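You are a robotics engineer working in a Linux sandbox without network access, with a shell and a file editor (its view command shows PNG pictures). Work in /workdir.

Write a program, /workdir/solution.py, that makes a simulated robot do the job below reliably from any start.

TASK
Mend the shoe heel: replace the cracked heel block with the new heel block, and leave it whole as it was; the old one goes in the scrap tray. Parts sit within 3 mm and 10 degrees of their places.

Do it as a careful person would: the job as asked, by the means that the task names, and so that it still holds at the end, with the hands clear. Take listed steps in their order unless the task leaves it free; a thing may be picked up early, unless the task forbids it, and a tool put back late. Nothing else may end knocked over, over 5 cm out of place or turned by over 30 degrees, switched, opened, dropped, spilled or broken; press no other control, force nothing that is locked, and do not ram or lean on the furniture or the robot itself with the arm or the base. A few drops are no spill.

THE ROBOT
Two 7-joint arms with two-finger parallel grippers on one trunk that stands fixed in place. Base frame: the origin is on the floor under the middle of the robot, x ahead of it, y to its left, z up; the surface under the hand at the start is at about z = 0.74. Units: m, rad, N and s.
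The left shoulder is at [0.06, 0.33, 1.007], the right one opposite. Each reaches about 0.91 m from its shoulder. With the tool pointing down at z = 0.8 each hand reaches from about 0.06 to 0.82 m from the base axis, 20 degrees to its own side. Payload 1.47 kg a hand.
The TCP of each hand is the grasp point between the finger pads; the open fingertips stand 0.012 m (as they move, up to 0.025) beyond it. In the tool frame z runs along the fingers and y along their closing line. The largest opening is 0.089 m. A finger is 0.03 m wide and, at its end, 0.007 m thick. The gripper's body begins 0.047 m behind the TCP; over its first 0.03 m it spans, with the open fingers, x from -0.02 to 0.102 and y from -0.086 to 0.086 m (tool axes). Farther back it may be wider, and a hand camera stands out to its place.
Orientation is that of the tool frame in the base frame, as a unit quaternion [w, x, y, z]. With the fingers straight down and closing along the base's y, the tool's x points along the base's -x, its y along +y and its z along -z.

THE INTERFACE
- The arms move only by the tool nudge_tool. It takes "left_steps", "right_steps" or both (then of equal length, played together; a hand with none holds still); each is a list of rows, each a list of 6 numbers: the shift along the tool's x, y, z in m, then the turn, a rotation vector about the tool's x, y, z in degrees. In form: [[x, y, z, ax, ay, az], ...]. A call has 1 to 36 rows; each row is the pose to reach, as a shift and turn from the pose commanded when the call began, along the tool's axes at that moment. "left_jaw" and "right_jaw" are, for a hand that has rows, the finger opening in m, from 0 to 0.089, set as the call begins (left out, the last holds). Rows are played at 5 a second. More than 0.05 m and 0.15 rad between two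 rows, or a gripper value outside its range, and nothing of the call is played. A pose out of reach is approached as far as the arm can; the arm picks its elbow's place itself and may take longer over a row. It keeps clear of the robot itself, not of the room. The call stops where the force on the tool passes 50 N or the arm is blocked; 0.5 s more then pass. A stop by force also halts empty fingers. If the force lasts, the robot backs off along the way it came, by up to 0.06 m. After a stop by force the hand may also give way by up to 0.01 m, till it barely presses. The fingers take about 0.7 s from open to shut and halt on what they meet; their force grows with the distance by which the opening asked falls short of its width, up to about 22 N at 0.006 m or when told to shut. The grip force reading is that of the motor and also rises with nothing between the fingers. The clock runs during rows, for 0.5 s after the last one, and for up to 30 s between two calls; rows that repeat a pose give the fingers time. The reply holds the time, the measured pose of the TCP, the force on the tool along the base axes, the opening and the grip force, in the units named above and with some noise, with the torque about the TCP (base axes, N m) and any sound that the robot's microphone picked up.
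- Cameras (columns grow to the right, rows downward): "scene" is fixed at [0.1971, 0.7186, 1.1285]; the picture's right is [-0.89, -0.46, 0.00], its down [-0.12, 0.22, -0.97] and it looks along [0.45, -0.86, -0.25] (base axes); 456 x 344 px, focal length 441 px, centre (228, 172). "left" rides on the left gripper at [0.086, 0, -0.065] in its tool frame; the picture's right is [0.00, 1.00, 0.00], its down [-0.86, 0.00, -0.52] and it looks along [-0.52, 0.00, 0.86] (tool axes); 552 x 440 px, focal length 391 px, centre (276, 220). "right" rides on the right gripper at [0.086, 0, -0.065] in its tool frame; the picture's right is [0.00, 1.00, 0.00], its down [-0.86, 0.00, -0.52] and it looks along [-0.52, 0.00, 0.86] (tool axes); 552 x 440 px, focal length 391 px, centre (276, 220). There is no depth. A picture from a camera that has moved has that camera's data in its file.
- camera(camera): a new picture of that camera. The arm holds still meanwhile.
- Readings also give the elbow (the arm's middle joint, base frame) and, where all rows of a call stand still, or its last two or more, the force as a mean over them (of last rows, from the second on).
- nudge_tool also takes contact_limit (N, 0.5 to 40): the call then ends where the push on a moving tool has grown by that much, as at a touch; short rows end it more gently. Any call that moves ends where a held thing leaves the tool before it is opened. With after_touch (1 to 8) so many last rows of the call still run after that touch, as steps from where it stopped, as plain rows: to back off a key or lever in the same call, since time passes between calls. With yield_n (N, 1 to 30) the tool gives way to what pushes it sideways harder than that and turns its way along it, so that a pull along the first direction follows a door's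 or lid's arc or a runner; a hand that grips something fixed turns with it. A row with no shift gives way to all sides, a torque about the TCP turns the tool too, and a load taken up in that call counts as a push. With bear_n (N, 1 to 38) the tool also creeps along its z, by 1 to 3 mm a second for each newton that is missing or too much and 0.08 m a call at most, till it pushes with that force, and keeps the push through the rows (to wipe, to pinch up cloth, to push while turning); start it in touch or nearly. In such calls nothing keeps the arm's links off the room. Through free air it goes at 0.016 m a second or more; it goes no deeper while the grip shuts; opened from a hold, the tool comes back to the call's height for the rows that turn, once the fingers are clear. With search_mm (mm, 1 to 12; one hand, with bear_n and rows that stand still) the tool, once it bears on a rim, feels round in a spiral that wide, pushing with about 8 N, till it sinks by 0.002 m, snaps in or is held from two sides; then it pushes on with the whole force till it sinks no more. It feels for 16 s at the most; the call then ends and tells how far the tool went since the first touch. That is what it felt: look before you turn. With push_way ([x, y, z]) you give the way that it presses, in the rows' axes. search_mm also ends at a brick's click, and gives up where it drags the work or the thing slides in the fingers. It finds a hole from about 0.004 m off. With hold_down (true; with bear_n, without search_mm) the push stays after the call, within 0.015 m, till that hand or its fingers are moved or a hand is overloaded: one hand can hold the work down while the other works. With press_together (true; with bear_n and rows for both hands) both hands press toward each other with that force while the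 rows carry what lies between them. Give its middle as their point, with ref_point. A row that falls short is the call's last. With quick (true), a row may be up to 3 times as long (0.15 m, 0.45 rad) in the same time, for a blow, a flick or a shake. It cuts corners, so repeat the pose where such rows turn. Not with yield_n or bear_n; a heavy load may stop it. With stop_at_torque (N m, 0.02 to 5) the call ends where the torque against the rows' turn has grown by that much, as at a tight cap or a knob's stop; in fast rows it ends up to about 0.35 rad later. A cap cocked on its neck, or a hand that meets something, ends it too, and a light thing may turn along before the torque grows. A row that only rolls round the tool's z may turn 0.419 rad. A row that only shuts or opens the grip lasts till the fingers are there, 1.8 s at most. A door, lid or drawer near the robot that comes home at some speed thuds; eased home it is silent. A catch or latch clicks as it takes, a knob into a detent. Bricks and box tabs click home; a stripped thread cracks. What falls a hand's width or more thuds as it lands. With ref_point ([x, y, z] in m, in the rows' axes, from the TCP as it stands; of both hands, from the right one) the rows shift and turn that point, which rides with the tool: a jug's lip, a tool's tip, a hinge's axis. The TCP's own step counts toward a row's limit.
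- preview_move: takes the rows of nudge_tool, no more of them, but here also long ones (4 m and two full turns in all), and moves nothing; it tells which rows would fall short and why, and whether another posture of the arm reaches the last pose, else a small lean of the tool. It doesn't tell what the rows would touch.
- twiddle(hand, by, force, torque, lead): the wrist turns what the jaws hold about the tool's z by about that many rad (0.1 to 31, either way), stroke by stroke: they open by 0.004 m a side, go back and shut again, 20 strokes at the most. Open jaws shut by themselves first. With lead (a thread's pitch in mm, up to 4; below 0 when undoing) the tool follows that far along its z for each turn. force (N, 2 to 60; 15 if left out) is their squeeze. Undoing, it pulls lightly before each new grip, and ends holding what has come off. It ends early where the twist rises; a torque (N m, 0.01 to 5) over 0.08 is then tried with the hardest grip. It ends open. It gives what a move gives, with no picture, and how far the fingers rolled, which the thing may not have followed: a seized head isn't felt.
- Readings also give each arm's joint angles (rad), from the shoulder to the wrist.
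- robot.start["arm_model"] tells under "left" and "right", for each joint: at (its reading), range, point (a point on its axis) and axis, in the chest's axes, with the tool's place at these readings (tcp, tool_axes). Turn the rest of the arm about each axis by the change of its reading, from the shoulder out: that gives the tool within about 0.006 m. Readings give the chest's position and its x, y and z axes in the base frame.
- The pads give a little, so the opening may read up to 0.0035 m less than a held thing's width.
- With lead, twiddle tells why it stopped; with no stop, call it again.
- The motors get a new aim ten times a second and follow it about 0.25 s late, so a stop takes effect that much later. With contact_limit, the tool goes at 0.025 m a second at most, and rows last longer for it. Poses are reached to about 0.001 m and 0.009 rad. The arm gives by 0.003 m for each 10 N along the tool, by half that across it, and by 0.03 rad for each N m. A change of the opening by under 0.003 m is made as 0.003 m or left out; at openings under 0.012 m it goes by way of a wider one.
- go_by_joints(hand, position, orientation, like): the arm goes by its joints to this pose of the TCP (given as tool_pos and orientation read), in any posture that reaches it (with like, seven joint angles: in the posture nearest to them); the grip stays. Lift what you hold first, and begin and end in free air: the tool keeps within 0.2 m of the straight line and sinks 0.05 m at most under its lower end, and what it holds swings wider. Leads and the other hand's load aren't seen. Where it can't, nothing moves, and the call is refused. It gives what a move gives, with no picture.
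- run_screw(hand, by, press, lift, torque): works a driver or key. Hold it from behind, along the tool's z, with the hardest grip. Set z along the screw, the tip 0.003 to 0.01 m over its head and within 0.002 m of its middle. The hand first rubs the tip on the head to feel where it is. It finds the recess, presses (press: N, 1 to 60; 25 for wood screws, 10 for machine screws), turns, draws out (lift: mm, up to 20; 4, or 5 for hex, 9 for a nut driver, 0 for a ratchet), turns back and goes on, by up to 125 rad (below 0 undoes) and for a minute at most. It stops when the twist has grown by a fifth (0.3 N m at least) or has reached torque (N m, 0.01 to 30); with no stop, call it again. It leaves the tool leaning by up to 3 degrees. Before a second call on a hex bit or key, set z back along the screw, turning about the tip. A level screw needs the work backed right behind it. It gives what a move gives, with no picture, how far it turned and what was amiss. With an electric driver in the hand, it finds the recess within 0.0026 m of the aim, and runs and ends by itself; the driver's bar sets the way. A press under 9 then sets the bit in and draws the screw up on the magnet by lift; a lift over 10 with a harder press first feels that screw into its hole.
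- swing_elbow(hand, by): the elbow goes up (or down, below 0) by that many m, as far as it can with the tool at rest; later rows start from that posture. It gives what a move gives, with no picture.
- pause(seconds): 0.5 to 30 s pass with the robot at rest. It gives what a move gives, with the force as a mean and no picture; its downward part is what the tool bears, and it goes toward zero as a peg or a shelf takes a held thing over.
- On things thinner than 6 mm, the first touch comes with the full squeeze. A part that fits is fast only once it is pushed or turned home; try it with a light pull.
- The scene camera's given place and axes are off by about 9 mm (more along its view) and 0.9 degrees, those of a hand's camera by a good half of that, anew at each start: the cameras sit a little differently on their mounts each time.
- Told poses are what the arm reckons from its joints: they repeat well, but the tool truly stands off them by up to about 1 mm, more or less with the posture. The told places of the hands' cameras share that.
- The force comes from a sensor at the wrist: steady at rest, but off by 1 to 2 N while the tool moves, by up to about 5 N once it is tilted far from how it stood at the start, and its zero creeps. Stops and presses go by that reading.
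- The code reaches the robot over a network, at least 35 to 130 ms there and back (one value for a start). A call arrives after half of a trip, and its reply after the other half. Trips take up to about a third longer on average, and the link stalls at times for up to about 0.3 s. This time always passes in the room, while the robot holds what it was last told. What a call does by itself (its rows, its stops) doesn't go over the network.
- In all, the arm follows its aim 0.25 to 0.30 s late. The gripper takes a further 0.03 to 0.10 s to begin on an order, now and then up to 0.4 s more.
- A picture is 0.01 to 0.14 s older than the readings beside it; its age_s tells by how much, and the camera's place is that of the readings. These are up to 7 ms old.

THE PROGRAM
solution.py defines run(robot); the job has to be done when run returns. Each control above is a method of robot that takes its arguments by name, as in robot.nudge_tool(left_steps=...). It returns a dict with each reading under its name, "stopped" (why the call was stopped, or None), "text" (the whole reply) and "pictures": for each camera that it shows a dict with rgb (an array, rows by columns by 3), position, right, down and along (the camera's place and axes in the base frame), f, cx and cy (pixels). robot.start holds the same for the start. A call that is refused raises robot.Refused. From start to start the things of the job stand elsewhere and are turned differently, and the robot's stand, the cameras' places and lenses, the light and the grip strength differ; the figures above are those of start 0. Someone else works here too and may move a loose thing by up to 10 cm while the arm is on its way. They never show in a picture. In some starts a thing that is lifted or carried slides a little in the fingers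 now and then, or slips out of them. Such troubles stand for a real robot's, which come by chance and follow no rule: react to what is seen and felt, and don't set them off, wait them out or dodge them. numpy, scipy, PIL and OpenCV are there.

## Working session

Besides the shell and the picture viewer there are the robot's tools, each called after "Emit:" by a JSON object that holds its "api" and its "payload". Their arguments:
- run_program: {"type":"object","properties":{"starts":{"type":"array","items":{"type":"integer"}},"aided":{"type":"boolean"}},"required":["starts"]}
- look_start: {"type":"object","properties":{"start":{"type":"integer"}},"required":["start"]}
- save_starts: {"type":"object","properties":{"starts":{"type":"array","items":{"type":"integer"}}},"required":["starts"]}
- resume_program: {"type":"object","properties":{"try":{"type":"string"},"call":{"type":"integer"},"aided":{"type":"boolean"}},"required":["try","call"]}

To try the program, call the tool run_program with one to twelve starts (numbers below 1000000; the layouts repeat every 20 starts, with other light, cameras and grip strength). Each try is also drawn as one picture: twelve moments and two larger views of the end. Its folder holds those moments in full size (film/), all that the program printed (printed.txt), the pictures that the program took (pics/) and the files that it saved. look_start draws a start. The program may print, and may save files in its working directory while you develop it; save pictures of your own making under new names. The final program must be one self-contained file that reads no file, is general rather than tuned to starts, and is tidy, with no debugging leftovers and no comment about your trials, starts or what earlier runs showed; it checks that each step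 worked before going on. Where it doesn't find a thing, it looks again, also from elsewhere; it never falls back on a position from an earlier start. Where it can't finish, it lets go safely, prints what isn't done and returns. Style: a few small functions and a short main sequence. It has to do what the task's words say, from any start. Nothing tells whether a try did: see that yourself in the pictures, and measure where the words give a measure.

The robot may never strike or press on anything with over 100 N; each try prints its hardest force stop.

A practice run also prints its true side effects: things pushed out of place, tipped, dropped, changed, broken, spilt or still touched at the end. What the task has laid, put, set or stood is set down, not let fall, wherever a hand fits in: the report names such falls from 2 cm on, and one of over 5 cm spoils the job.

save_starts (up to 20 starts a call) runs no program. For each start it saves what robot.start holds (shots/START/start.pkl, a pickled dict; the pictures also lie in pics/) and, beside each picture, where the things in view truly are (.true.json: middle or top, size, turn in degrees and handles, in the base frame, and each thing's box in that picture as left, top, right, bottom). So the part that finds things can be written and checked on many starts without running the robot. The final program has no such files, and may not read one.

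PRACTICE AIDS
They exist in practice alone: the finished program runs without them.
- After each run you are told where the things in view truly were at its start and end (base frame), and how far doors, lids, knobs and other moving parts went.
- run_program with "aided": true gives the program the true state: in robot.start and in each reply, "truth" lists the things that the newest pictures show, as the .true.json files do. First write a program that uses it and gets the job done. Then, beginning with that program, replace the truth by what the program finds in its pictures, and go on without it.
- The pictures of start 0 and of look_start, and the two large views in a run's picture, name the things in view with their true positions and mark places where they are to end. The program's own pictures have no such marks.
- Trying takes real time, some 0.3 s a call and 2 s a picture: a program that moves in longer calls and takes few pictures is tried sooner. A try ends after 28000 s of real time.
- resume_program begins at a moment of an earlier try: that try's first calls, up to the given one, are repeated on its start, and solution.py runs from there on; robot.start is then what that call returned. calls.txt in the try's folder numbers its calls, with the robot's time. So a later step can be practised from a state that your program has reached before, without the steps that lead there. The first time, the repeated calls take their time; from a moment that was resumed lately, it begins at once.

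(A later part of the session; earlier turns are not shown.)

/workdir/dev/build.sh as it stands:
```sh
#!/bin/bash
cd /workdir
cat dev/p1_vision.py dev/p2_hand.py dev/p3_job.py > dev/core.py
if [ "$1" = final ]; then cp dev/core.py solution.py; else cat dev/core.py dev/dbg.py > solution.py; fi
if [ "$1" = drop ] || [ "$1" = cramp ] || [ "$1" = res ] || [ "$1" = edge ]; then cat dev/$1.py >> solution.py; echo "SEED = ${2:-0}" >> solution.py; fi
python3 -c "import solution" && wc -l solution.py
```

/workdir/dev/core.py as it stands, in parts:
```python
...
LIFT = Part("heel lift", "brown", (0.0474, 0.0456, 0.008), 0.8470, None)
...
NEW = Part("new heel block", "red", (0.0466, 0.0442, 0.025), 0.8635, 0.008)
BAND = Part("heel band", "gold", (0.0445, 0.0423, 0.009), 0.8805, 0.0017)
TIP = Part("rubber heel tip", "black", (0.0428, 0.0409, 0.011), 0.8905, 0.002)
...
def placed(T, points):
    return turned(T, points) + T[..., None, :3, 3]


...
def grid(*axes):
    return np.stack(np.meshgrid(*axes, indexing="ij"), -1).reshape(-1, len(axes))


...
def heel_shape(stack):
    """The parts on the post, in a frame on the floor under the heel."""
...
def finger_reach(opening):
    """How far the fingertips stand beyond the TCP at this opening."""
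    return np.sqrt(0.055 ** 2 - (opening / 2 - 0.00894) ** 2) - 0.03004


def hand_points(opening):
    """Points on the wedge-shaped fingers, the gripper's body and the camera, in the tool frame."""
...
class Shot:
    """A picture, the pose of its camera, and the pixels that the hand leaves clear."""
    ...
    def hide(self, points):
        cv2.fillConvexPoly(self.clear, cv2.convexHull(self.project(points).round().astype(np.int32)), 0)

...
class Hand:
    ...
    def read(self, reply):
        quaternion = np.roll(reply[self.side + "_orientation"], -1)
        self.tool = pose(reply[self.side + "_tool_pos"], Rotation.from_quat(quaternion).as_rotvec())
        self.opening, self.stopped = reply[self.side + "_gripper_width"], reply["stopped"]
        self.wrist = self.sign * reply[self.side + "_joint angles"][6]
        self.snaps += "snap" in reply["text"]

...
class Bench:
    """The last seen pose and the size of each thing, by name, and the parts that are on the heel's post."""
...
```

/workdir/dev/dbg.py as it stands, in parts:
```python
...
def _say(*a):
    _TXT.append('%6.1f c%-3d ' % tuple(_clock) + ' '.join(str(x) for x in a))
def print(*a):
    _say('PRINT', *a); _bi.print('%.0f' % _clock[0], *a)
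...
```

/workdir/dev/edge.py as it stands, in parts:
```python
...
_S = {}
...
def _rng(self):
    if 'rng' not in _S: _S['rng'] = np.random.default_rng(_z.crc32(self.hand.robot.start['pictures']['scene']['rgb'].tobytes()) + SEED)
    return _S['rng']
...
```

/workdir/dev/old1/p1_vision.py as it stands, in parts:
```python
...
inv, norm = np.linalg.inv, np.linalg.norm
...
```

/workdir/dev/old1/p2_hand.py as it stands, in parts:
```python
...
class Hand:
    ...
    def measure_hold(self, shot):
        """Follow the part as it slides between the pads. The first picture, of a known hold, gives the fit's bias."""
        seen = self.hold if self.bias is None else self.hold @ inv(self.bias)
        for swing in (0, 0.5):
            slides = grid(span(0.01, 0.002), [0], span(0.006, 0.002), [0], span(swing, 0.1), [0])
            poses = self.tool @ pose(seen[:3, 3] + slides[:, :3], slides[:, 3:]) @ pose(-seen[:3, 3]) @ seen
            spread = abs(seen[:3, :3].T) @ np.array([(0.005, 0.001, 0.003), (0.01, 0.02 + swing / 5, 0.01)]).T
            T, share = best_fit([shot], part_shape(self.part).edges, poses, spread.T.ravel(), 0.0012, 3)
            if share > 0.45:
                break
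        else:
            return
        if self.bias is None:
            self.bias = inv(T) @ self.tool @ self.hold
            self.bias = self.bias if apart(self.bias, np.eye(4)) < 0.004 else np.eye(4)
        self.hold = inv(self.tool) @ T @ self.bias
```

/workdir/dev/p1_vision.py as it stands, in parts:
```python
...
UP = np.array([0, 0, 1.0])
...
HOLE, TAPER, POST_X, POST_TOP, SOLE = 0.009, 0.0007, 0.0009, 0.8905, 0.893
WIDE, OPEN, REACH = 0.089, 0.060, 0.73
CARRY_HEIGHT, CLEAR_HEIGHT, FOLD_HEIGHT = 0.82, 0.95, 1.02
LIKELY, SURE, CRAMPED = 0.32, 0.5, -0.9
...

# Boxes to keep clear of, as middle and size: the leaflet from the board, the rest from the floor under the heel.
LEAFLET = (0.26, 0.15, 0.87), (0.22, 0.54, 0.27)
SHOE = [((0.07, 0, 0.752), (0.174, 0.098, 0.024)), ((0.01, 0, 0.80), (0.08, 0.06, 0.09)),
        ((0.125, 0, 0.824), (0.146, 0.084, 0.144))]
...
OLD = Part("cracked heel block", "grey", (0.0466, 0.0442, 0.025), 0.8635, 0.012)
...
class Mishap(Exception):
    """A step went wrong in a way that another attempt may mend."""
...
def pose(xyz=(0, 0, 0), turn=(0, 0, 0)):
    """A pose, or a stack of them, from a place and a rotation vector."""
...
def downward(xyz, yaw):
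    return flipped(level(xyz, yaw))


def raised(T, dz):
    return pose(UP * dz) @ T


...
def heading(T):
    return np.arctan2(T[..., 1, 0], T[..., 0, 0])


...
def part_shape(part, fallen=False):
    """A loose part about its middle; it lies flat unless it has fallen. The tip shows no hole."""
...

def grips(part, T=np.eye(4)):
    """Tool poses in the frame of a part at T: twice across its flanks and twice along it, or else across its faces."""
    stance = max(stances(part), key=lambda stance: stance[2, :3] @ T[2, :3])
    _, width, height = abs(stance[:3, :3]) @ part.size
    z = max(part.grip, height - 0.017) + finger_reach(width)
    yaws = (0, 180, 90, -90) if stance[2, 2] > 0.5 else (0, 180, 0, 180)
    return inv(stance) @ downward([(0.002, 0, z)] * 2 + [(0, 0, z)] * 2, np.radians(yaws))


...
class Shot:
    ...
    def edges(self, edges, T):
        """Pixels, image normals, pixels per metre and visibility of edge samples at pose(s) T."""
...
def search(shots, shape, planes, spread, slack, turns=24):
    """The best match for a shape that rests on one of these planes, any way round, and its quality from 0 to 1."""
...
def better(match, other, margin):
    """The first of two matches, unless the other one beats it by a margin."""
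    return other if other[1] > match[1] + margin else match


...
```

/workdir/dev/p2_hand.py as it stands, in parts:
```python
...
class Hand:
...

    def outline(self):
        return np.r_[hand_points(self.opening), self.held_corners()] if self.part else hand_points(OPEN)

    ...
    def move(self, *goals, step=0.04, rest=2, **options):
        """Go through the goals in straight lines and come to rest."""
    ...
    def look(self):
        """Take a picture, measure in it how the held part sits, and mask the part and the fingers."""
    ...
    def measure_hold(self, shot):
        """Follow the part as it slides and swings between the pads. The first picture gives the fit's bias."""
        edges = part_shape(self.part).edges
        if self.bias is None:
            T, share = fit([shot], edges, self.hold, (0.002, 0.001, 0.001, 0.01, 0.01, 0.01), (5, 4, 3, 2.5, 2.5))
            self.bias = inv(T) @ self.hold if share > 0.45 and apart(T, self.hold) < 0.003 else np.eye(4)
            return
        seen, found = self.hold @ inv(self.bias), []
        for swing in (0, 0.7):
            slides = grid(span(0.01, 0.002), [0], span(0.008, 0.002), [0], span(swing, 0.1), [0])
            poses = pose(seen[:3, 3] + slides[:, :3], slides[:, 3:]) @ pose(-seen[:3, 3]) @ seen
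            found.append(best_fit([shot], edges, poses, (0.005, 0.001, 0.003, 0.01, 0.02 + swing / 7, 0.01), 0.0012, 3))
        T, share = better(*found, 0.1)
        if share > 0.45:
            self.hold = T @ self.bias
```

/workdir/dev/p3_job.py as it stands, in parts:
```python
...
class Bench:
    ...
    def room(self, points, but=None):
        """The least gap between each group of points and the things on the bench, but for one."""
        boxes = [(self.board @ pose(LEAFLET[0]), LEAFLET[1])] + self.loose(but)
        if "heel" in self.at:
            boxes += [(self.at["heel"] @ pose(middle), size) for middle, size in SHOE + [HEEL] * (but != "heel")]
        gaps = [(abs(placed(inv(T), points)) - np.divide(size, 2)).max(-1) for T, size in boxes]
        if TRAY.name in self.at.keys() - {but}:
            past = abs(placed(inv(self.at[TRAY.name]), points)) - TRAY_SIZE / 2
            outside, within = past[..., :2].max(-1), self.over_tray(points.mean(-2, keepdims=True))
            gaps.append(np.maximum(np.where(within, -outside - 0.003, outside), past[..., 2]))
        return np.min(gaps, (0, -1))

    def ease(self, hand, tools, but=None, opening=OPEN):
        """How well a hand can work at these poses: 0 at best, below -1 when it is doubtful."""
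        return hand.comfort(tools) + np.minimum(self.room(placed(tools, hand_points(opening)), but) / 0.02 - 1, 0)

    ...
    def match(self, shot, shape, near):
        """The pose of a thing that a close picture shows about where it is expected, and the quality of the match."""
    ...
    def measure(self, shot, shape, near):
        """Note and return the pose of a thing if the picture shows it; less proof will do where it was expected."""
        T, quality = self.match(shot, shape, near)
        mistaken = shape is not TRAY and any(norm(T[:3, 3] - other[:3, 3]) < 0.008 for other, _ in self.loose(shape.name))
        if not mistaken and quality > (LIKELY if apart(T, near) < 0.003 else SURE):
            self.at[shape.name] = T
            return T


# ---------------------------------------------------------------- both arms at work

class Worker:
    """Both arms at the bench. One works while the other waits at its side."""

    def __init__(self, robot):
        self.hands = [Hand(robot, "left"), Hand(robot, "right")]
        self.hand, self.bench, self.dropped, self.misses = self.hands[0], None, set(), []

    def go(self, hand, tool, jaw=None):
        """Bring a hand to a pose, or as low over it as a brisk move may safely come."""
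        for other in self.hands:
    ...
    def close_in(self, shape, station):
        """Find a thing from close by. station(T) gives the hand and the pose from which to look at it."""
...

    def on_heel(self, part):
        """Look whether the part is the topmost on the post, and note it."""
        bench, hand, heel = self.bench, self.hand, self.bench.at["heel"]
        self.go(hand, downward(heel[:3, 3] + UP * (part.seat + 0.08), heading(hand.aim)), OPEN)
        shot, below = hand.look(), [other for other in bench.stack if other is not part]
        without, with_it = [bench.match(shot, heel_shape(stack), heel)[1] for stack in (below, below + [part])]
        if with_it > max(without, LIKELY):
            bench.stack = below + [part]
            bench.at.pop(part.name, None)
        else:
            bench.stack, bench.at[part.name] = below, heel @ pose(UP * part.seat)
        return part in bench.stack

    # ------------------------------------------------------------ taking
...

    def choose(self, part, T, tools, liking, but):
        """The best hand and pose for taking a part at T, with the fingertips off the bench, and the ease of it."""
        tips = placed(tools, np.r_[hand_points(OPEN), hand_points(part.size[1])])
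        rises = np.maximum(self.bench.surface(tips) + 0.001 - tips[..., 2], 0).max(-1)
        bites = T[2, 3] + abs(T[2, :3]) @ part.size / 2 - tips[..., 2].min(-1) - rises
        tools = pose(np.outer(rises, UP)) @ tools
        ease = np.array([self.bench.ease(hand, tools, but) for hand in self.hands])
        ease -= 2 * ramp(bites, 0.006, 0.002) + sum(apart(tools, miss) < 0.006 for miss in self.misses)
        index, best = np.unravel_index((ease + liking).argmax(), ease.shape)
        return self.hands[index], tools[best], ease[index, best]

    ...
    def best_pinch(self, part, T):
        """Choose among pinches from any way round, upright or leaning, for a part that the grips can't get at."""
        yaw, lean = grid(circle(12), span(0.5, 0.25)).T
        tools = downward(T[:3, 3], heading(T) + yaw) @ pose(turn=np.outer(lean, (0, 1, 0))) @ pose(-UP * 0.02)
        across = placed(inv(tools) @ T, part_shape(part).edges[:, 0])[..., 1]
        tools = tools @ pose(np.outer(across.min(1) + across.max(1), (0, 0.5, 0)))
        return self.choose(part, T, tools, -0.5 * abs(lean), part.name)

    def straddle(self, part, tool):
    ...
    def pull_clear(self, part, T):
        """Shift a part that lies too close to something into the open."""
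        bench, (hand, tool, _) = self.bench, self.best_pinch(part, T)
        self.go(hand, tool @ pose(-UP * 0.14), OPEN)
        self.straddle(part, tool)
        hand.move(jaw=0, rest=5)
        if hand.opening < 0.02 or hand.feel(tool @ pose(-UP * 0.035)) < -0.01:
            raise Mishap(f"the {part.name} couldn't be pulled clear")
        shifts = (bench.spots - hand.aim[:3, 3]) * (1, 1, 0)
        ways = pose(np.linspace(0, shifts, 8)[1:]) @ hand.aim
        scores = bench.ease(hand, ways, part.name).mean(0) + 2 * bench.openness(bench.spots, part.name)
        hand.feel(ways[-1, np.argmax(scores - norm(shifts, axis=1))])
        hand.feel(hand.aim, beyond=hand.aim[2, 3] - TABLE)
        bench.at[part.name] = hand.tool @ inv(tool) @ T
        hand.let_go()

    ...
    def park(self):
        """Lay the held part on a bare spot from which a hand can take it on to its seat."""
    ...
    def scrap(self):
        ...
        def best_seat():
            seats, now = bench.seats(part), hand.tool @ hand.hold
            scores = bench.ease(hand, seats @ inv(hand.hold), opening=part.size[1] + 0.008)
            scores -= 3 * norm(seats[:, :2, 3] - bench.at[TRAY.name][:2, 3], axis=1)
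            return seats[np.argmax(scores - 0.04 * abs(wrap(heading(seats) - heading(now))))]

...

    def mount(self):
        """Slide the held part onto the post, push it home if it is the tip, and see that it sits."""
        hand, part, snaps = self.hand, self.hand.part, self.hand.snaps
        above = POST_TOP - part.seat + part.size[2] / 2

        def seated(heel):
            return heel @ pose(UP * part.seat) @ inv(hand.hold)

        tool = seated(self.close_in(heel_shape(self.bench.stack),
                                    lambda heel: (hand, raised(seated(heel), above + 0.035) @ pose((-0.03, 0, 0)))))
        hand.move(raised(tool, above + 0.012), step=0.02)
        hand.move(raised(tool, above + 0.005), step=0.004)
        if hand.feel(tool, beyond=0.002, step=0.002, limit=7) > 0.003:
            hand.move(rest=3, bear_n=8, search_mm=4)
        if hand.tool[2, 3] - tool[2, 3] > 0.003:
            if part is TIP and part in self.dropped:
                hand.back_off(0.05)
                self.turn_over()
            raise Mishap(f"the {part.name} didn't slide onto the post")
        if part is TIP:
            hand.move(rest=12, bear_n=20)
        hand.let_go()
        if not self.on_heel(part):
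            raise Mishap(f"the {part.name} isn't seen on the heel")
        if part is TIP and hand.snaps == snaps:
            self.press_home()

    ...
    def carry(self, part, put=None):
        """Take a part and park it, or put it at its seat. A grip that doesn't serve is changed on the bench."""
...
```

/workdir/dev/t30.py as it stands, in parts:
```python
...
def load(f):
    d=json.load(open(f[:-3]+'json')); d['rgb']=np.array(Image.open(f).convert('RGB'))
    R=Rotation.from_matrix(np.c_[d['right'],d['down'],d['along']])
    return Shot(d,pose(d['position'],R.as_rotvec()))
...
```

```bash
cd /workdir && for f in runs/0[012]*/log.txt; do python3 - "$f" <<'E'
import sys,re
L=open(sys.argv[1]).read().split('\n')
for i,l in enumerate(L):
    if 'PRINT Trying' in l and 'cracked heel block slipped' in l and not any('DROP' in x for x in L[max(0,i-5):i]):
        m=[x for x in L[:i] if re.match(r' *[\d.]+ c\d+ +[lr] ',x)][-1]
        st=[x for x in L[:i] if '>> ' in x and 'feel' not in x][-1]
        nxt=[x for x in L[i:] if 'match cracked' in x or 'search cracked' in x]
        print(sys.argv[1][5:-8],st.split('>>')[1][:14],re.search(r'\[.*?\]',m.split('}')[-1]).group(0),[re.search(r'q (\S+).*?\((.*?)\)',x).groups() for x in nxt[:3] if '(' in x.split('q ')[1]][-1:])
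E
done
```

```text
014_start22  pick cracked  [0.6023, 0.0695, 0.9406] [('0.82', '0.5682 0.1775 0.7683')]
014_start28  pick cracked  [0.5439, 0.0733, 0.9416] [('0.21', '0.5490 0.4569 0.7525')]
028_start83  scrap [0.5368, 0.1978, 0.83] [('0.28', '0.4795 0.1671 0.7578')]
029_start92  scrap [0.4888, 0.1378, 0.9474] [('0.72', '0.3085 0.1805 0.7525')]
```

```bash
cd /workdir && cat > dev/t33.py <<'E'
import sys, pickle, glob, re, numpy as np
sys.path.insert(0,'/workdir/dev')
from core import *
b=Bench.__new__(Bench); b.at={}
out=[]; stick=[]
for f in sorted(glob.glob('runs/0[12]*/log.pkl')):
    if int(f[5:8])<17: continue
    L=pickle.load(open(f,'rb'))
    for i,e in enumerate(L):
        heels=[x for x in e.get('found',[]) if x[3]=='heel']
        if e['part'] not in (BAND.name,TIP.name,NEW.name) or not heels or heels[0][1] is None: continue
        part={p.name:p for p in (BAND,TIP,NEW)}[e['part']]
        stick.append((f[5:-8],i,part.colour,round(1000*(-part.size[2]/2-placed(inv(e['hold_after']),hand_points(e['opening']))[:,2].min()),1)))
        if part is NEW: continue
        stack=[LIFT,NEW]+[BAND]*(part is TIP)
        shot=Shot(e['pic'],e['mount'])
        for s in (1,-1):
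            across = s*(e['opening']/2+np.array([-0.0005,0.016]))
            shot.hide(grid((-0.016,0.018),across,(-0.04,finger_reach(e['opening'])-0.001)))
        shot.hide(placed(e['hold_after'],grid(*[(-0.5,0.5)]*3)*part.size)); shot.camera=e['tool']@e['mount']
        T=heels[0][1]
        w,wo=[b.match(shot,heel_shape(s),T)[1] for s in (stack,stack[:-1])]
        out.append((round(w-wo,2),f[5:-8],i,part.colour,round(w,2),round(wo,2)))
print(len(out)); [print(o) for o in sorted(out)[:10]]
print(sorted(stick,key=lambda s:-s[3])[:10])
E
time python3 dev/t33.py; grep -v "^ *[0-9.]* c[0-9]* *[J] \|<< left\|>> feel" runs/029_start90/log.txt | cut -c1-200 | awk '$1>60 && $1<118'
```

```text
100
(np.float64(-0.45), '029_start97', 43, 'black', np.float64(0.37), np.float64(0.82))
(np.float64(0.12), '029_start97', 35, 'black', np.float64(0.55), np.float64(0.43))
(np.float64(0.22), '028_start80', 46, 'black', np.float64(0.6), np.float64(0.39))
(np.float64(0.25), '028_start88', 37, 'black', np.float64(0.67), np.float64(0.42))
(np.float64(0.26), '028_start82', 50, 'black', np.float64(0.68), np.float64(0.42))
(np.float64(0.3), '028_start83', 56, 'black', np.float64(0.72), np.float64(0.43))
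(np.float64(0.31), '028_start84', 49, 'black', np.float64(0.71), np.float64(0.4))
(np.float64(0.31), '028_start87', 26, 'gold', np.float64(0.71), np.float64(0.4))
(np.float64(0.32), '018_start49', 36, 'gold', np.float64(0.71), np.float64(0.39))
(np.float64(0.32), '021_start51', 56, 'black', np.float64(0.73), np.float64(0.41))
[('029_start97', 35, 'black', np.float64(17.6)), ('029_start97', 34, 'black', np.float64(17.4)), ('028_start88', 27, 'gold', np.float64(-0.2)), ('021_start51', 40, 'gold', np.float64(-0.4)), ('029_start95', 46, 'gold', np.float64(-0.4)), ('027_start115', 31, 'gold', np.float64(-0.5)), ('018_start49', 36, 'gold', np.float64(-0.7)), ('023_start67', 39, 'gold', np.float64(-0.7)), ('028_start89', 35, 'gold', np.float64(-0.7)), ('017_start19', 36, 'gold', np.float64(-0.8))]
  60.5 c36      l 9  [0.6088, 0.0835, 0.9569] F [-0.1, 0.1, -0.4] w 0.0428 j7 -91 E [0.2099, 0.2289, 1.2429]  
  60.5 c36  >> park
  65.3 c37      l 21  [0.7281, 0.2402, 0.9497] F [0.0, -0.1, 0.3] w 0.0 j7 -11 E [0.2519, 0.231, 1.212] stopped in row 17 (left hand): the held thing left the tool; the commanded pose is now the ['hea
  65.3 c37  PRINT Trying again: the heel band slipped out of the fingers.
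  65.3 c37  >> recover heel band
  67.0 c38      l 4 {'left_jaw': 0.007} [0.7281, 0.2402, 0.9498] F [-0.2, 0.1, 0.2] w 0.0081 j7 -11 E [0.2519, 0.231, 1.212]  
  68.6 c39      l 5  [0.7178, 0.2407, 0.9983] F [0.1, 0.1, -0.1] w 0.0081 j7 -10 E [0.239, 0.2391, 1.227]  
  68.6 c39  >> pick heel band
  72.6 c40      l 17 {'left_jaw': 0.06} [0.7277, 0.2406, 0.9576] F [-0.2, -0.1, 0.1] w 0.0595 j7 79 E [0.305, 0.2411, 1.1511]  
  72.6 c40  LOOK #10 left (0.7277 0.2406 0.9576) y85.7 t0.1
  72.6 c41    match heel band gold 10 q 0.80 moved 13.9 (0.7169 0.2451 0.7565) y-0.5 t0.0 ERR 0.9 1.1 0.5 yaw 0.5 (true tilt 0) 0.3s
  74.1 c42      l 3 {'left_jaw': 0.06} [0.7168, 0.2452, 0.9572] F [-0.3, 0.2, 0.2] w 0.0595 j7 81 E [0.293, 0.232, 1.165]  
  74.1 c42  LOOK #11 left (0.7168 0.2452 0.9572) y89.7 t0.2
  74.1 c43    match heel band gold 11 q 0.81 moved 0.5 (0.7164 0.2452 0.7564) y-0.8 t0.0 ERR 0.4 1.2 0.4 yaw 0.2 (true tilt 0) 0.3s
  74.1 c43  >> pull_clear heel band (0.7164 0.2452 0.7564) y-0.8 t0.0
  80.5 c44      l 27 {'left_jaw': 0.06} [0.6818, 0.3144, 0.9041] F [0.2, -0.2, 0.4] w 0.0595 j7 -94 E [0.2369, 0.3158, 1.246]  
  80.5 c44  >> straddle heel band (0.7149 0.2554 0.7814) y-60.8 t28.6
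  87.2 c45      l 30 {'contact_limit': 4} [0.7153, 0.2554, 0.7816] F [-0.1, -0.2, 0.4] w 0.0595 j7 -98 E [0.2961, 0.293, 1.1839]  
  89.2 c46      l 5 {'left_jaw': 0.0} [0.7153, 0.2555, 0.782] F [-0.2, 0.3, 0.9] w 0.0508 j7 -97 E [0.2961, 0.293, 1.1839]  
  90.2 c47      l 8 {'contact_limit': 4} [0.7156, 0.2558, 0.7904] F [-1.8, -0.5, 5.9] w 0.0224 j7 -97 E [0.294, 0.2938, 1.188] stopped in row 2 (left hand): the force on the tool changed by as much as
  90.2 c47  PRINT Trying again: the heel band couldn't be pulled clear.
  90.2 c47  >> recover heel band
  92.5 c48      l 4 {'left_jaw': 0.0294} [0.7154, 0.256, 0.7901] F [-0.3, 0.2, 0.7] w 0.0293 j7 -97 E [0.2931, 0.2941, 1.1881]  
  94.0 c49      l 5  [0.7029, 0.2775, 0.8275] F [-0.3, -0.1, 0.5] w 0.0293 j7 -96 E [0.274, 0.303, 1.2118]  
  94.0 c49  >> pick heel band
 100.1 c50      l 27 {'left_jaw': 0.06} [0.7167, 0.245, 0.9571] F [-0.3, 0.4, -0.1] w 0.0605 j7 81 E [0.2919, 0.232, 1.1671]  
 100.1 c50  LOOK #12 left (0.7167 0.2450 0.9571) y89.0 t0.2
 100.1 c51    match heel band gold 12 q 0.80 moved 5.9 (0.7220 0.2434 0.7563) y4.2 t0.0 ERR 1.0 1.4 0.3 yaw 0.2 (true tilt 0) 0.3s
 100.1 c51  >> pull_clear heel band (0.7220 0.2434 0.7563) y4.2 t0.0
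 106.3 c52      l 26 {'left_jaw': 0.06} [0.6822, 0.3082, 0.9039] F [-0.6, 0.0, 0.1] w 0.0605 j7 -90 E [0.231, 0.3081, 1.249]  
 106.3 c52  >> straddle heel band (0.7196 0.2534 0.7814) y-55.8 t28.6
 112.7 c53      l 29 {'contact_limit': 4} [0.7197, 0.2531, 0.7813] F [-0.4, 0.0, 0.7] w 0.0605 j7 -94 E [0.295, 0.2861, 1.184]  
 114.5 c54      l 5 {'left_jaw': 0.0} [0.7196, 0.2535, 0.7818] F [-0.3, 0.1, 2.8] w 0.0508 j7 -94 E [0.295, 0.2868, 1.185]  
 115.6 c55      l 8 {'contact_limit': 4} [0.7224, 0.2576, 0.7923] F [0.9, 1.1, 8.7] w 0.0293 j7 -94 E [0.2918, 0.288, 1.1889] stopped in row 2 (left hand): the force on the tool changed by as much as 
 115.6 c55  PRINT Trying again: the heel band couldn't be pulled clear.
 115.6 c55  >> recover heel band
real	0m19.321s
user	0m18.253s
sys	0m1.095s
```

```bash
cd /workdir && python3 - <<'E'
def sub(path, a, b):
    s=open(path).read(); assert s.count(a)==1,(path,a); open(path,'w').write(s.replace(a,b))
p='dev/p2_hand.py'
sub(p,'for swing in (0, 0.7):','for swing in (0, 0.4):')
sub(p,'0.02 + swing / 7','0.02 + swing / 5')
sub(p,'T, share = better(*found, 0.1)','T, share = found[0] if found[0][1] > 0.55 else better(*found, 0.15)')
sub(p,'''    def outline(self):''','''    def overhang(self):
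        """How far the fingertips stand out under the held part."""
        return -self.part.size[2] / 2 - placed(inv(self.hold), hand_points(self.opening))[:, 2].min()

    def outline(self):''')
p='dev/p1_vision.py'
sub(p,'''# Boxes to keep clear of, as middle and size: the leaflet from the board, the rest from the floor under the heel.
LEAFLET = (0.26, 0.15, 0.87), (0.22, 0.54, 0.27)
''','''# Boxes to keep clear of, as middle and size: the leaning leaflet from the board, the rest from the floor under the heel.
LEAFLET, LEAFLET_LEAN = ((0.30, 0.15, 0.834), (0.2, 0.54, 0.3)), (0, 0.42, 0)
''')
sub(p,'WIDE, OPEN, REACH = 0.089, 0.060, 0.73','WIDE, OPEN, PLAY, REACH = 0.089, 0.060, 0.008, 0.73')
p='dev/p3_job.py'
sub(p,'self.board @ pose(LEAFLET[0])','self.board @ pose(LEAFLET[0], LEAFLET_LEAN)')
sub(p,'def choose(self, part, T, tools, liking, but):','def choose(self, part, T, tools, liking, but, opening=OPEN):')
sub(p,'self.bench.ease(hand, tools, but) for hand in self.hands','self.bench.ease(hand, tools, but, opening) for hand in self.hands')
sub(p,'''        tools = downward(T[:3, 3], heading(T) + yaw) @ pose(turn=np.outer(lean, (0, 1, 0))) @ pose(-UP * 0.02)
        across = placed(inv(tools) @ T, part_shape(part).edges[:, 0])[..., 1]
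        tools = tools @ pose(np.outer(across.min(1) + across.max(1), (0, 0.5, 0)))
        return self.choose(part, T, tools, -0.5 * abs(lean), part.name)
''','''        tools = downward(T[:3, 3], heading(T) + yaw) @ pose(turn=np.outer(lean, (0, 1, 0)))
        left, right = flanks(part, inv(tools) @ T)
        tools = tools @ pose(np.c_[0.018 * lean, (left + right) / 2, 0 * lean - 0.02])
        return self.choose(part, T, tools, -0.5 * abs(lean) - 50 * (right - left), part.name, part.size[1] + PLAY)
''')
sub(p,'''        self.go(hand, tool @ pose(-UP * 0.14), OPEN)
''','''        self.go(hand, tool @ pose(-UP * 0.14), np.ptp(flanks(part, inv(tool) @ T)) + PLAY)
''')
sub(p,'if hand.opening < 0.02 or hand.feel','if hand.opening < 0.006 or hand.feel')
s=open(p).read().replace('part.size[1] + 0.008','part.size[1] + PLAY'); open(p,'w').write(s)
sub('dev/p1_vision.py','''def grips(part, T=np.eye(4)):''','''def flanks(part, hold):
    """Where a part at this pose in the tool frame begins and ends along the fingers' closing line."""
    across = placed(hold, part_shape(part).edges[:, 0])[..., 1]
    return across.min(-1), across.max(-1)


def grips(part, T=np.eye(4)):''')
sub(p,'''    def on_heel(self, part):
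        """Look whether the part is the topmost on the post, and note it."""
        bench, hand, heel = self.bench, self.hand, self.bench.at["heel"]
        self.go(hand, downward(heel[:3, 3] + UP * (part.seat + 0.08), heading(hand.aim)), OPEN)
        shot, below = hand.look(), [other for other in bench.stack if other is not part]
        without, with_it = [bench.match(shot, heel_shape(stack), heel)[1] for stack in (below, below + [part])]
        if with_it > max(without, LIKELY):
            bench.stack = below + [part]
            bench.at.pop(part.name, None)
        else:
            bench.stack, bench.at[part.name] = below, heel @ pose(UP * part.seat)
        return part in bench.stack
''','''    def on_heel(self, part):
        """Look from straight above whether the part is the topmost on the post."""
        above = self.bench.at["heel"][:3, 3] + UP * (part.seat + 0.08)
        self.go(self.hand, downward(above, heading(self.hand.aim)), OPEN)
        return self.bench.topmost(self.hand.look(), part)
''')
sub(p,'''            self.at[shape.name] = T
            return T

''','''            self.at[shape.name] = T
            return T

    def topmost(self, shot, part):
        """Note and tell whether the picture shows this part as the topmost on the post."""
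        heel, below = self.at["heel"], [other for other in self.stack if other is not part]
        without, with_it = [self.match(shot, heel_shape(stack), heel)[1] for stack in (below, below + [part])]
        if with_it > max(without, LIKELY):
            self.stack = below + [part]
            self.at.pop(part.name, None)
        else:
            self.stack, self.at[part.name] = below, heel @ pose(UP * part.seat)
        return part in self.stack

''')
sub(p,'''    def mount(self):
        """Slide the held part onto the post, push it home if it is the tip, and see that it sits."""
        hand, part, snaps = self.hand, self.hand.part, self.hand.snaps
        above = POST_TOP - part.seat + part.size[2] / 2

        def seated(heel):
            return heel @ pose(UP * part.seat) @ inv(hand.hold)

        tool = seated(self.close_in(heel_shape(self.bench.stack),
                                    lambda heel: (hand, raised(seated(heel), above + 0.035) @ pose((-0.03, 0, 0)))))
        hand.move(raised(tool, above + 0.012), step=0.02)
        hand.move(raised(tool, above + 0.005), step=0.004)
''','''    def line_up(self):
        """Bring the held part just over the post, once all is seen to be ready. Returns the tool's pose at the seat."""
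        hand, part, below = self.hand, self.hand.part, self.bench.stack[-1]
        above = POST_TOP - part.seat + part.size[2] / 2

        def seated(heel):
            return heel @ pose(UP * part.seat) @ inv(hand.hold)

        heel = self.close_in(heel_shape(self.bench.stack),
                             lambda heel: (hand, raised(seated(heel), above + 0.035) @ pose((-0.03, 0, 0))))
        if below is not LIFT and not self.bench.topmost(hand.look(), below):
            self.park()
            self.carry(below, self.mount)
            raise Mishap(f"the {below.name} had to go on again first")
        if hand.overhang() > 0.002:
            raise Mishap(f"the {part.name} has shifted too far in the fingers")
        hand.move(raised(seated(heel), above + 0.012), step=0.02)
        hand.move(raised(seated(heel), above + 0.005), step=0.004)
        return seated(heel)

    def mount(self):
        """Slide the held part onto the post, push it home if it is the tip, and see that it sits."""
        hand, part, snaps, tool = self.hand, self.hand.part, self.hand.snaps, self.line_up()
''')
E
grep -n "def recover" -A16 dev/p3_job.py; grep -n "def carry" -A22 dev/p3_job.py
```

```text
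489:    def recover(self, part):
490-        """Get the hand clear after a mishap, and work out where to look for the part."""
491-        hand, bench = self.hand, self.bench
492-        if hand.part:
493-            return hand.back_off(0.05)
494-        below = hand.tool[:3, 3] * (1, 1, 0)
495-        if part.name not in bench.at and part not in bench.stack:
496-            height = bench.surface(below[None])[0] + part.size[2] / 2
497-            bench.at[part.name] = level(below + UP * height, heading(hand.tool))
498-            self.dropped.add(part)
499-        hand.let_go()
500-        if norm(below - bench.at["heel"][:3, 3]) < 0.05:
501-            self.on_heel(part)
502-
503-    def withdraw(self, *errors):
504-        """Set down whatever is still held, and bring both hands clear."""
505-        for _ in range(3):
469:    def carry(self, part, put=None):
470-        """Take a part and park it, or put it at its seat. A grip that doesn't serve is changed on the bench."""
471-        for _ in range(12):
472-            try:
473-                fresh = not self.hand.part
474-                if fresh and not self.pick(part):
475-                    return
476-                if self.hand.hold[2, 2] > -0.5:
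477-                    self.turn_over()
478-                tools = self.bench.seats(part) @ inv(self.hand.hold)
479-                if put and fresh and self.bench.ease(self.hand, tools, "heel", part.size[1] + PLAY).max() > -1.2:
480-                    return put()
481-                self.park()
482-                if not put:
483-                    return
484-            except Mishap as mishap:
485-                print(f"Trying again: {mishap}.")
486-                self.recover(part)
487-        raise Stuck(f"the {part.name} couldn't be brought to its place")
488-
489-    def recover(self, part):
490-        """Get the hand clear after a mishap, and work out where to look for the part."""
491-        hand, bench = self.hand, self.bench
```

```bash
cd /workdir && python3 - <<'E'
def sub(path, a, b):
    s=open(path).read(); assert s.count(a)==1,(path,a); open(path,'w').write(s.replace(a,b))
p='dev/p3_job.py'
sub(p,'''            self.park()
            self.carry(below, self.mount)
            raise Mishap(f"the {below.name} had to go on again first")
''','''            self.park()
            if not self.on_heel(below):
                self.carry(below, self.mount)
            raise Mishap(f"the {below.name} had to be seen to first")
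''')
sub(p,'below, heel @ pose(UP * part.seat)\n','below, raised(heel, part.seat + 0.01)\n')
sub(p,'''        below = hand.tool[:3, 3] * (1, 1, 0)
        if part.name not in bench.at and part not in bench.stack:
            height''','''        if part.name not in bench.at and part not in bench.stack:
            below = hand.tool[:3, 3] * (1, 1, 0)
            height''')
sub(p,'''        if norm(below - bench.at["heel"][:3, 3]) < 0.05:
''','''        if part in bench.stack or norm(bench.at[part.name][:2, 3] - bench.at["heel"][:2, 3]) < 0.05:
''')
E
cat >> dev/edge.py <<'E'
_carry = Worker.carry
def _sly_carry(self, part, put=None):
    _carry(self, part, put)
    if put and part is not OLD and part is not TIP and 'sly' not in _S and _rng(self).random() < 0.4:
        _S['sly'] = 1; _S['thin'] = 1
        _carry(self, part); _bi.print('TOOK OFF', part.name); _say('TOOK OFF')
        self.bench.stack.append(part); self.bench.at.pop(part.name)
Worker.carry = _sly_carry
E
dev/build.sh edge 2
```

```text
1221 solution.py
```

Emit:
{"api": "run_program", "payload": {"starts": [90,92,94,91,93,96,98,99], "aided": true}}

```text
start 90: the program ran to its end; ended at 457 s after 220 calls; force stops 0; side effects: none; picture: runs/030_start90/film.png
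truly, at the start (base frame, m): upturned shoe middle [0.583, 0.006, 0.823], turned -108.0 degrees; heel lift middle [0.61, 0.086, 0.847], turned -108.0 degrees; new heel block middle [0.536, -0.229, 0.764], turned 17.0 degrees; heel band middle [0.61, 0.086, 0.88], turned -108.0 degrees; rubber heel tip middle [0.61, 0.086, 0.891], turned -108.0 degrees; cracked heel block middle [0.61, 0.086, 0.863], turned -108.0 degrees; scrap tray top [0.61, 0.252, 0.756], turned -94.0 degrees; scrap tray middle [0.61, 0.252, 0.764], turned -94.0 degrees; heel work board middle [0.614, 0.051, 0.746], turned -94.0 degrees
truly, at the end (base frame, m): upturned shoe middle [0.584, 0.005, 0.823], turned -108.0 degrees; heel lift middle [0.61, 0.085, 0.847], turned -108.0 degrees; new heel block middle [0.61, 0.085, 0.863], turned -108.0 degrees; heel band middle [0.611, 0.085, 0.88], turned -108.0 degrees; rubber heel tip middle [0.61, 0.085, 0.891], turned -109.0 degrees; cracked heel block middle [0.612, 0.251, 0.768], turned -4.0 degrees; scrap tray top [0.609, 0.252, 0.756], turned -95.0 degrees
DROP heel band [0.812 0.233 0.79 ]
79 Trying again: the heel band slipped out of the fingers.
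DROP cracked heel block [0.595 0.242 0.855]
207 Trying again: the cracked heel block slipped out of the fingers.
362 Trying again: the heel band slipped out of the fingers.
451 The heel is mended.
t=457 calls=220 pics=58 elbows 0.50 0.35

start 92: the program ran to its end; ended at 593 s after 292 calls; force stops 0; side effects: none; picture: runs/030_start92/film.png
truly, at the start (base frame, m): upturned shoe middle [0.522, -0.037, 0.823], turned -72.0 degrees; heel lift middle [0.496, 0.043, 0.847], turned -72.0 degrees; new heel block middle [0.432, -0.278, 0.758], turned 45.0 degrees; heel band middle [0.496, 0.043, 0.88], turned -72.0 degrees; rubber heel tip middle [0.496, 0.043, 0.891], turned -72.0 degrees; cracked heel block middle [0.496, 0.043, 0.863], turned -72.0 degrees; scrap tray top [0.5, 0.26, 0.756], turned -90.0 degrees; scrap tray middle [0.5, 0.26, 0.764], turned -90.0 degrees; heel work board middle [0.52, 0.06, 0.746], turned -90.0 degrees
truly, at the end (base frame, m): upturned shoe middle [0.522, -0.037, 0.823], turned -72.0 degrees; heel lift middle [0.496, 0.043, 0.847], turned -72.0 degrees; new heel block middle [0.496, 0.043, 0.863], turned -71.0 degrees; heel band middle [0.496, 0.043, 0.88], turned -72.0 degrees; rubber heel tip middle [0.496, 0.043, 0.891], turned -72.0 degrees; cracked heel block middle [0.501, 0.259, 0.768], turned 0.0 degrees; scrap tray top [0.5, 0.26, 0.756], turned -90.0 degrees
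DROP rubber heel tip [0.681 0.25  0.794]
49 Trying again: the rubber heel tip slipped out of the fingers.
221 Trying again: the cracked heel block slipped out of the fingers.
DROP cracked heel block [0.483 0.25  0.931]
255 Trying again: the cracked heel block slipped out of the fingers.
TOOK OFF new heel block
520 Trying again: the new heel block had to be seen to first.
588 The heel is mended.
t=593 calls=292 pics=82 elbows 0.50 0.34

start 94: the program ran to its end; ended at 425 s after 190 calls; force stops 0; side effects: none; picture: runs/030_start94/film.png
truly, at the start (base frame, m): upturned shoe middle [0.521, -0.073, 0.823], turned -59.0 degrees; heel lift middle [0.478, 0.0, 0.847], turned -59.0 degrees; new heel block middle [0.484, -0.37, 0.759], turned 102.0 degrees; heel band middle [0.478, 0.0, 0.88], turned -59.0 degrees; rubber heel tip middle [0.478, 0.0, 0.891], turned -59.0 degrees; cracked heel block middle [0.478, 0.0, 0.863], turned -59.0 degrees; scrap tray top [0.461, 0.161, 0.756], turned -86.0 degrees; scrap tray middle [0.461, 0.161, 0.764], turned -86.0 degrees; heel work board middle [0.494, -0.037, 0.746], turned -86.0 degrees
truly, at the end (base frame, m): upturned shoe middle [0.521, -0.073, 0.823], turned -59.0 degrees; heel lift middle [0.478, 0.0, 0.847], turned -59.0 degrees; new heel block middle [0.447, -0.24, 0.764], turned -58.0 degrees; heel band middle [0.403, 0.414, 0.744], turned 122.0 degrees; rubber heel tip middle [0.452, 0.321, 0.745], turned -59.0 degrees; cracked heel block middle [0.463, 0.163, 0.768], turned 95.0 degrees; scrap tray top [0.461, 0.163, 0.756], turned -86.0 degrees
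DROP heel band [0.657 0.253 0.788]
79 Trying again: the heel band slipped out of the fingers.
DROP cracked heel block [0.437 0.15  0.932]
243 Trying again: the cracked heel block slipped out of the fingers.
TOOK OFF new heel block
397 Stopped: the heel isn't to be seen. Not done: putting back the band, pressing on the tip.
t=424 calls=190 pics=55 elbows 0.40 0.35

start 91: the program ran to its end; ended at 234 s after 95 calls; force stops 0; side effects: none; picture: runs/030_start91/film.png
truly, at the start (base frame, m): upturned shoe middle [0.646, 0.046, 0.823], turned -92.0 degrees; heel lift middle [0.649, 0.13, 0.847], turned -92.0 degrees; new heel block middle [0.622, -0.216, 0.76], turned 30.0 degrees; heel band middle [0.649, 0.13, 0.88], turned -92.0 degrees; rubber heel tip middle [0.649, 0.13, 0.891], turned -92.0 degrees; cracked heel block middle [0.649, 0.13, 0.863], turned -92.0 degrees; scrap tray top [0.515, -0.006, 0.755], turned -77.0 degrees; scrap tray middle [0.513, -0.006, 0.764], turned -77.0 degrees; heel work board middle [0.634, 0.108, 0.746], turned -88.0 degrees
truly, at the end (base frame, m): upturned shoe middle [0.646, 0.046, 0.823], turned -92.0 degrees; heel lift middle [0.649, 0.13, 0.847], turned -92.0 degrees; new heel block middle [0.622, -0.216, 0.76], turned 30.0 degrees; heel band middle [0.649, 0.13, 0.88], turned -92.0 degrees; rubber heel tip middle [0.814, 0.259, 0.755], turned 0.0 degrees; cracked heel block middle [0.649, 0.13, 0.863], turned -92.0 degrees; scrap tray top [0.515, -0.006, 0.755], turned -77.0 degrees
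DROP rubber heel tip [0.809 0.259 0.789]
52 Trying again: the rubber heel tip slipped out of the fingers.
86 Trying again: the fingers didn't get down round the rubber heel tip.
225 Stopped: the rubber heel tip isn't to be seen. Not done: taking off the tip, taking off the band, scrapping the cracked block, fitting the new block, putting back the band, pressing on the tip.
t=234 calls=95 pics=28 elbows 0.38 0.38

start 93: the program ran to its end; ended at 605 s after 289 calls; force stops 0; side effects: none; picture: runs/030_start93/film.png
truly, at the start (base frame, m): upturned shoe middle [0.546, -0.044, 0.823], turned -78.0 degrees; heel lift middle [0.529, 0.039, 0.847], turned -78.0 degrees; new heel block middle [0.447, -0.264, 0.76], turned 168.0 degrees; heel band middle [0.529, 0.039, 0.88], turned -78.0 degrees; rubber heel tip middle [0.529, 0.039, 0.891], turned -78.0 degrees; cracked heel block middle [0.529, 0.039, 0.863], turned -78.0 degrees; scrap tray top [0.506, 0.257, 0.756], turned -92.0 degrees; scrap tray middle [0.506, 0.257, 0.764], turned -92.0 degrees; heel work board middle [0.52, 0.057, 0.746], turned -92.0 degrees
truly, at the end (base frame, m): upturned shoe middle [0.546, -0.044, 0.823], turned -78.0 degrees; heel lift middle [0.529, 0.039, 0.847], turned -78.0 degrees; new heel block middle [0.529, 0.039, 0.863], turned -77.0 degrees; heel band middle [0.529, 0.039, 0.88], turned -77.0 degrees; rubber heel tip middle [0.529, 0.039, 0.891], turned -77.0 degrees; cracked heel block middle [0.508, 0.232, 0.768], turned -2.0 degrees; scrap tray top [0.506, 0.257, 0.756], turned -92.0 degrees
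DROP rubber heel tip [0.698 0.246 0.792]
51 Trying again: the rubber heel tip slipped out of the fingers.
113 Trying again: the fingers didn't get down round the rubber heel tip.
139 Trying again: the fingers didn't get down round the rubber heel tip.
157 Trying again: the fingers didn't get down round the rubber heel tip.
176 Trying again: the fingers didn't get down round the rubber heel tip.
195 Trying again: the fingers didn't get down round the rubber heel tip.
DROP cracked heel block [0.492 0.256 0.931]
319 Trying again: the cracked heel block slipped out of the fingers.
TOOK OFF heel band
515 Trying again: the fingers didn't close on the heel band as they should.
561 Trying again: the heel band had to be seen to first.
597 The heel is mended.
t=605 calls=289 pics=81 elbows 0.50 0.35

start 96: the program ran to its end; ended at 179 s after 83 calls; force stops 0; side effects: none; picture: runs/030_start96/film.png
truly, at the start (base frame, m): upturned shoe middle [0.692, -0.052, 0.823], turned -50.0 degrees; heel lift middle [0.637, 0.012, 0.847], turned -50.0 degrees; new heel block middle [0.583, -0.23, 0.764], turned 82.0 degrees; heel band middle [0.637, 0.012, 0.88], turned -50.0 degrees; rubber heel tip middle [0.637, 0.012, 0.891], turned -50.0 degrees; cracked heel block middle [0.637, 0.012, 0.863], turned -50.0 degrees; scrap tray top [0.652, 0.243, 0.756], turned -88.0 degrees; heel work board middle [0.678, 0.043, 0.746], turned -88.0 degrees
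truly, at the end (base frame, m): upturned shoe middle [0.692, -0.052, 0.823], turned -50.0 degrees; heel lift middle [0.637, 0.012, 0.847], turned -50.0 degrees; new heel block middle [0.583, -0.23, 0.764], turned 82.0 degrees; heel band middle [0.637, 0.012, 0.88], turned -50.0 degrees; rubber heel tip middle [0.833, 0.257, 0.761], turned 2.0 degrees; cracked heel block middle [0.637, 0.012, 0.863], turned -50.0 degrees; scrap tray top [0.652, 0.243, 0.756], turned -88.0 degrees
DROP rubber heel tip [0.823 0.256 0.798]
54 Trying again: the rubber heel tip slipped out of the fingers.
166 Stopped: the rubber heel tip isn't to be seen. Not done: taking off the tip, taking off the band, scrapping the cracked block, fitting the new block, putting back the band, pressing on the tip.
t=179 calls=83 pics=20 elbows 0.38 0.38

start 98: the program ran to its end; ended at 506 s after 238 calls; force stops 0; side effects: none; picture: runs/030_start98/film.png
truly, at the start (base frame, m): upturned shoe middle [0.648, 0.092, 0.823], turned -83.0 degrees; heel lift middle [0.638, 0.176, 0.847], turned -83.0 degrees; new heel block middle [0.646, -0.249, 0.761], turned 18.0 degrees; heel band middle [0.638, 0.176, 0.88], turned -83.0 degrees; rubber heel tip middle [0.638, 0.176, 0.891], turned -83.0 degrees; cracked heel block middle [0.638, 0.176, 0.863], turned -83.0 degrees; scrap tray top [0.57, 0.268, 0.756], turned -84.0 degrees
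truly, at the end (base frame, m): upturned shoe middle [0.648, 0.092, 0.823], turned -83.0 degrees; heel lift middle [0.638, 0.176, 0.847], turned -83.0 degrees; new heel block middle [0.639, 0.176, 0.863], turned -83.0 degrees; heel band middle [0.639, 0.176, 0.88], turned -82.0 degrees; rubber heel tip middle [0.642, 0.169, 0.894], turned -83.0 degrees; cracked heel block middle [0.567, 0.267, 0.768], turned 5.0 degrees; scrap tray top [0.571, 0.267, 0.756], turned -84.0 degrees
DROP heel band [0.777 0.268 0.788]
79 Trying again: the heel band slipped out of the fingers.
DROP cracked heel block [0.54  0.264 0.856]
200 Trying again: the cracked heel block slipped out of the fingers.
500 Stopped: the tip is on the heel but wasn't heard to snap home. Not done: pressing on the tip.
t=506 calls=238 pics=60 elbows 0.51 0.40

start 99: the program ran to its end; ended at 293 s after 163 calls; force stops 0; side effects: none; picture: runs/030_start99/film.png
truly, at the start (base frame, m): upturned shoe middle [0.536, 0.048, 0.823], turned -75.0 degrees; heel lift middle [0.515, 0.129, 0.847], turned -75.0 degrees; new heel block middle [0.423, -0.203, 0.761], turned -97.0 degrees; heel band middle [0.515, 0.129, 0.88], turned -75.0 degrees; rubber heel tip middle [0.515, 0.129, 0.891], turned -75.0 degrees; cracked heel block middle [0.515, 0.129, 0.863], turned -75.0 degrees; scrap tray top [0.503, 0.32, 0.756], turned -89.0 degrees; scrap tray middle [0.503, 0.32, 0.764], turned -89.0 degrees; heel work board middle [0.527, 0.121, 0.746], turned -89.0 degrees
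truly, at the end (base frame, m): upturned shoe middle [0.536, 0.047, 0.823], turned -75.0 degrees; heel lift middle [0.515, 0.129, 0.847], turned -75.0 degrees; new heel block middle [0.515, 0.129, 0.863], turned -75.0 degrees; heel band middle [0.515, 0.129, 0.88], turned -75.0 degrees; rubber heel tip middle [0.515, 0.129, 0.891], turned -75.0 degrees; cracked heel block middle [0.503, 0.321, 0.768], turned 2.0 degrees; scrap tray top [0.503, 0.321, 0.756], turned -89.0 degrees; scrap tray middle [0.503, 0.321, 0.764], turned -89.0 degrees
65 Trying again: the heel band slipped out of the fingers.
123 Trying again: the cracked heel block slipped out of the fingers.
DROP cracked heel block [0.502 0.316 0.899]
147 Trying again: the cracked heel block slipped out of the fingers.
287 The heel is mended.
t=293 calls=163 pics=47 elbows 0.41 0.38
```

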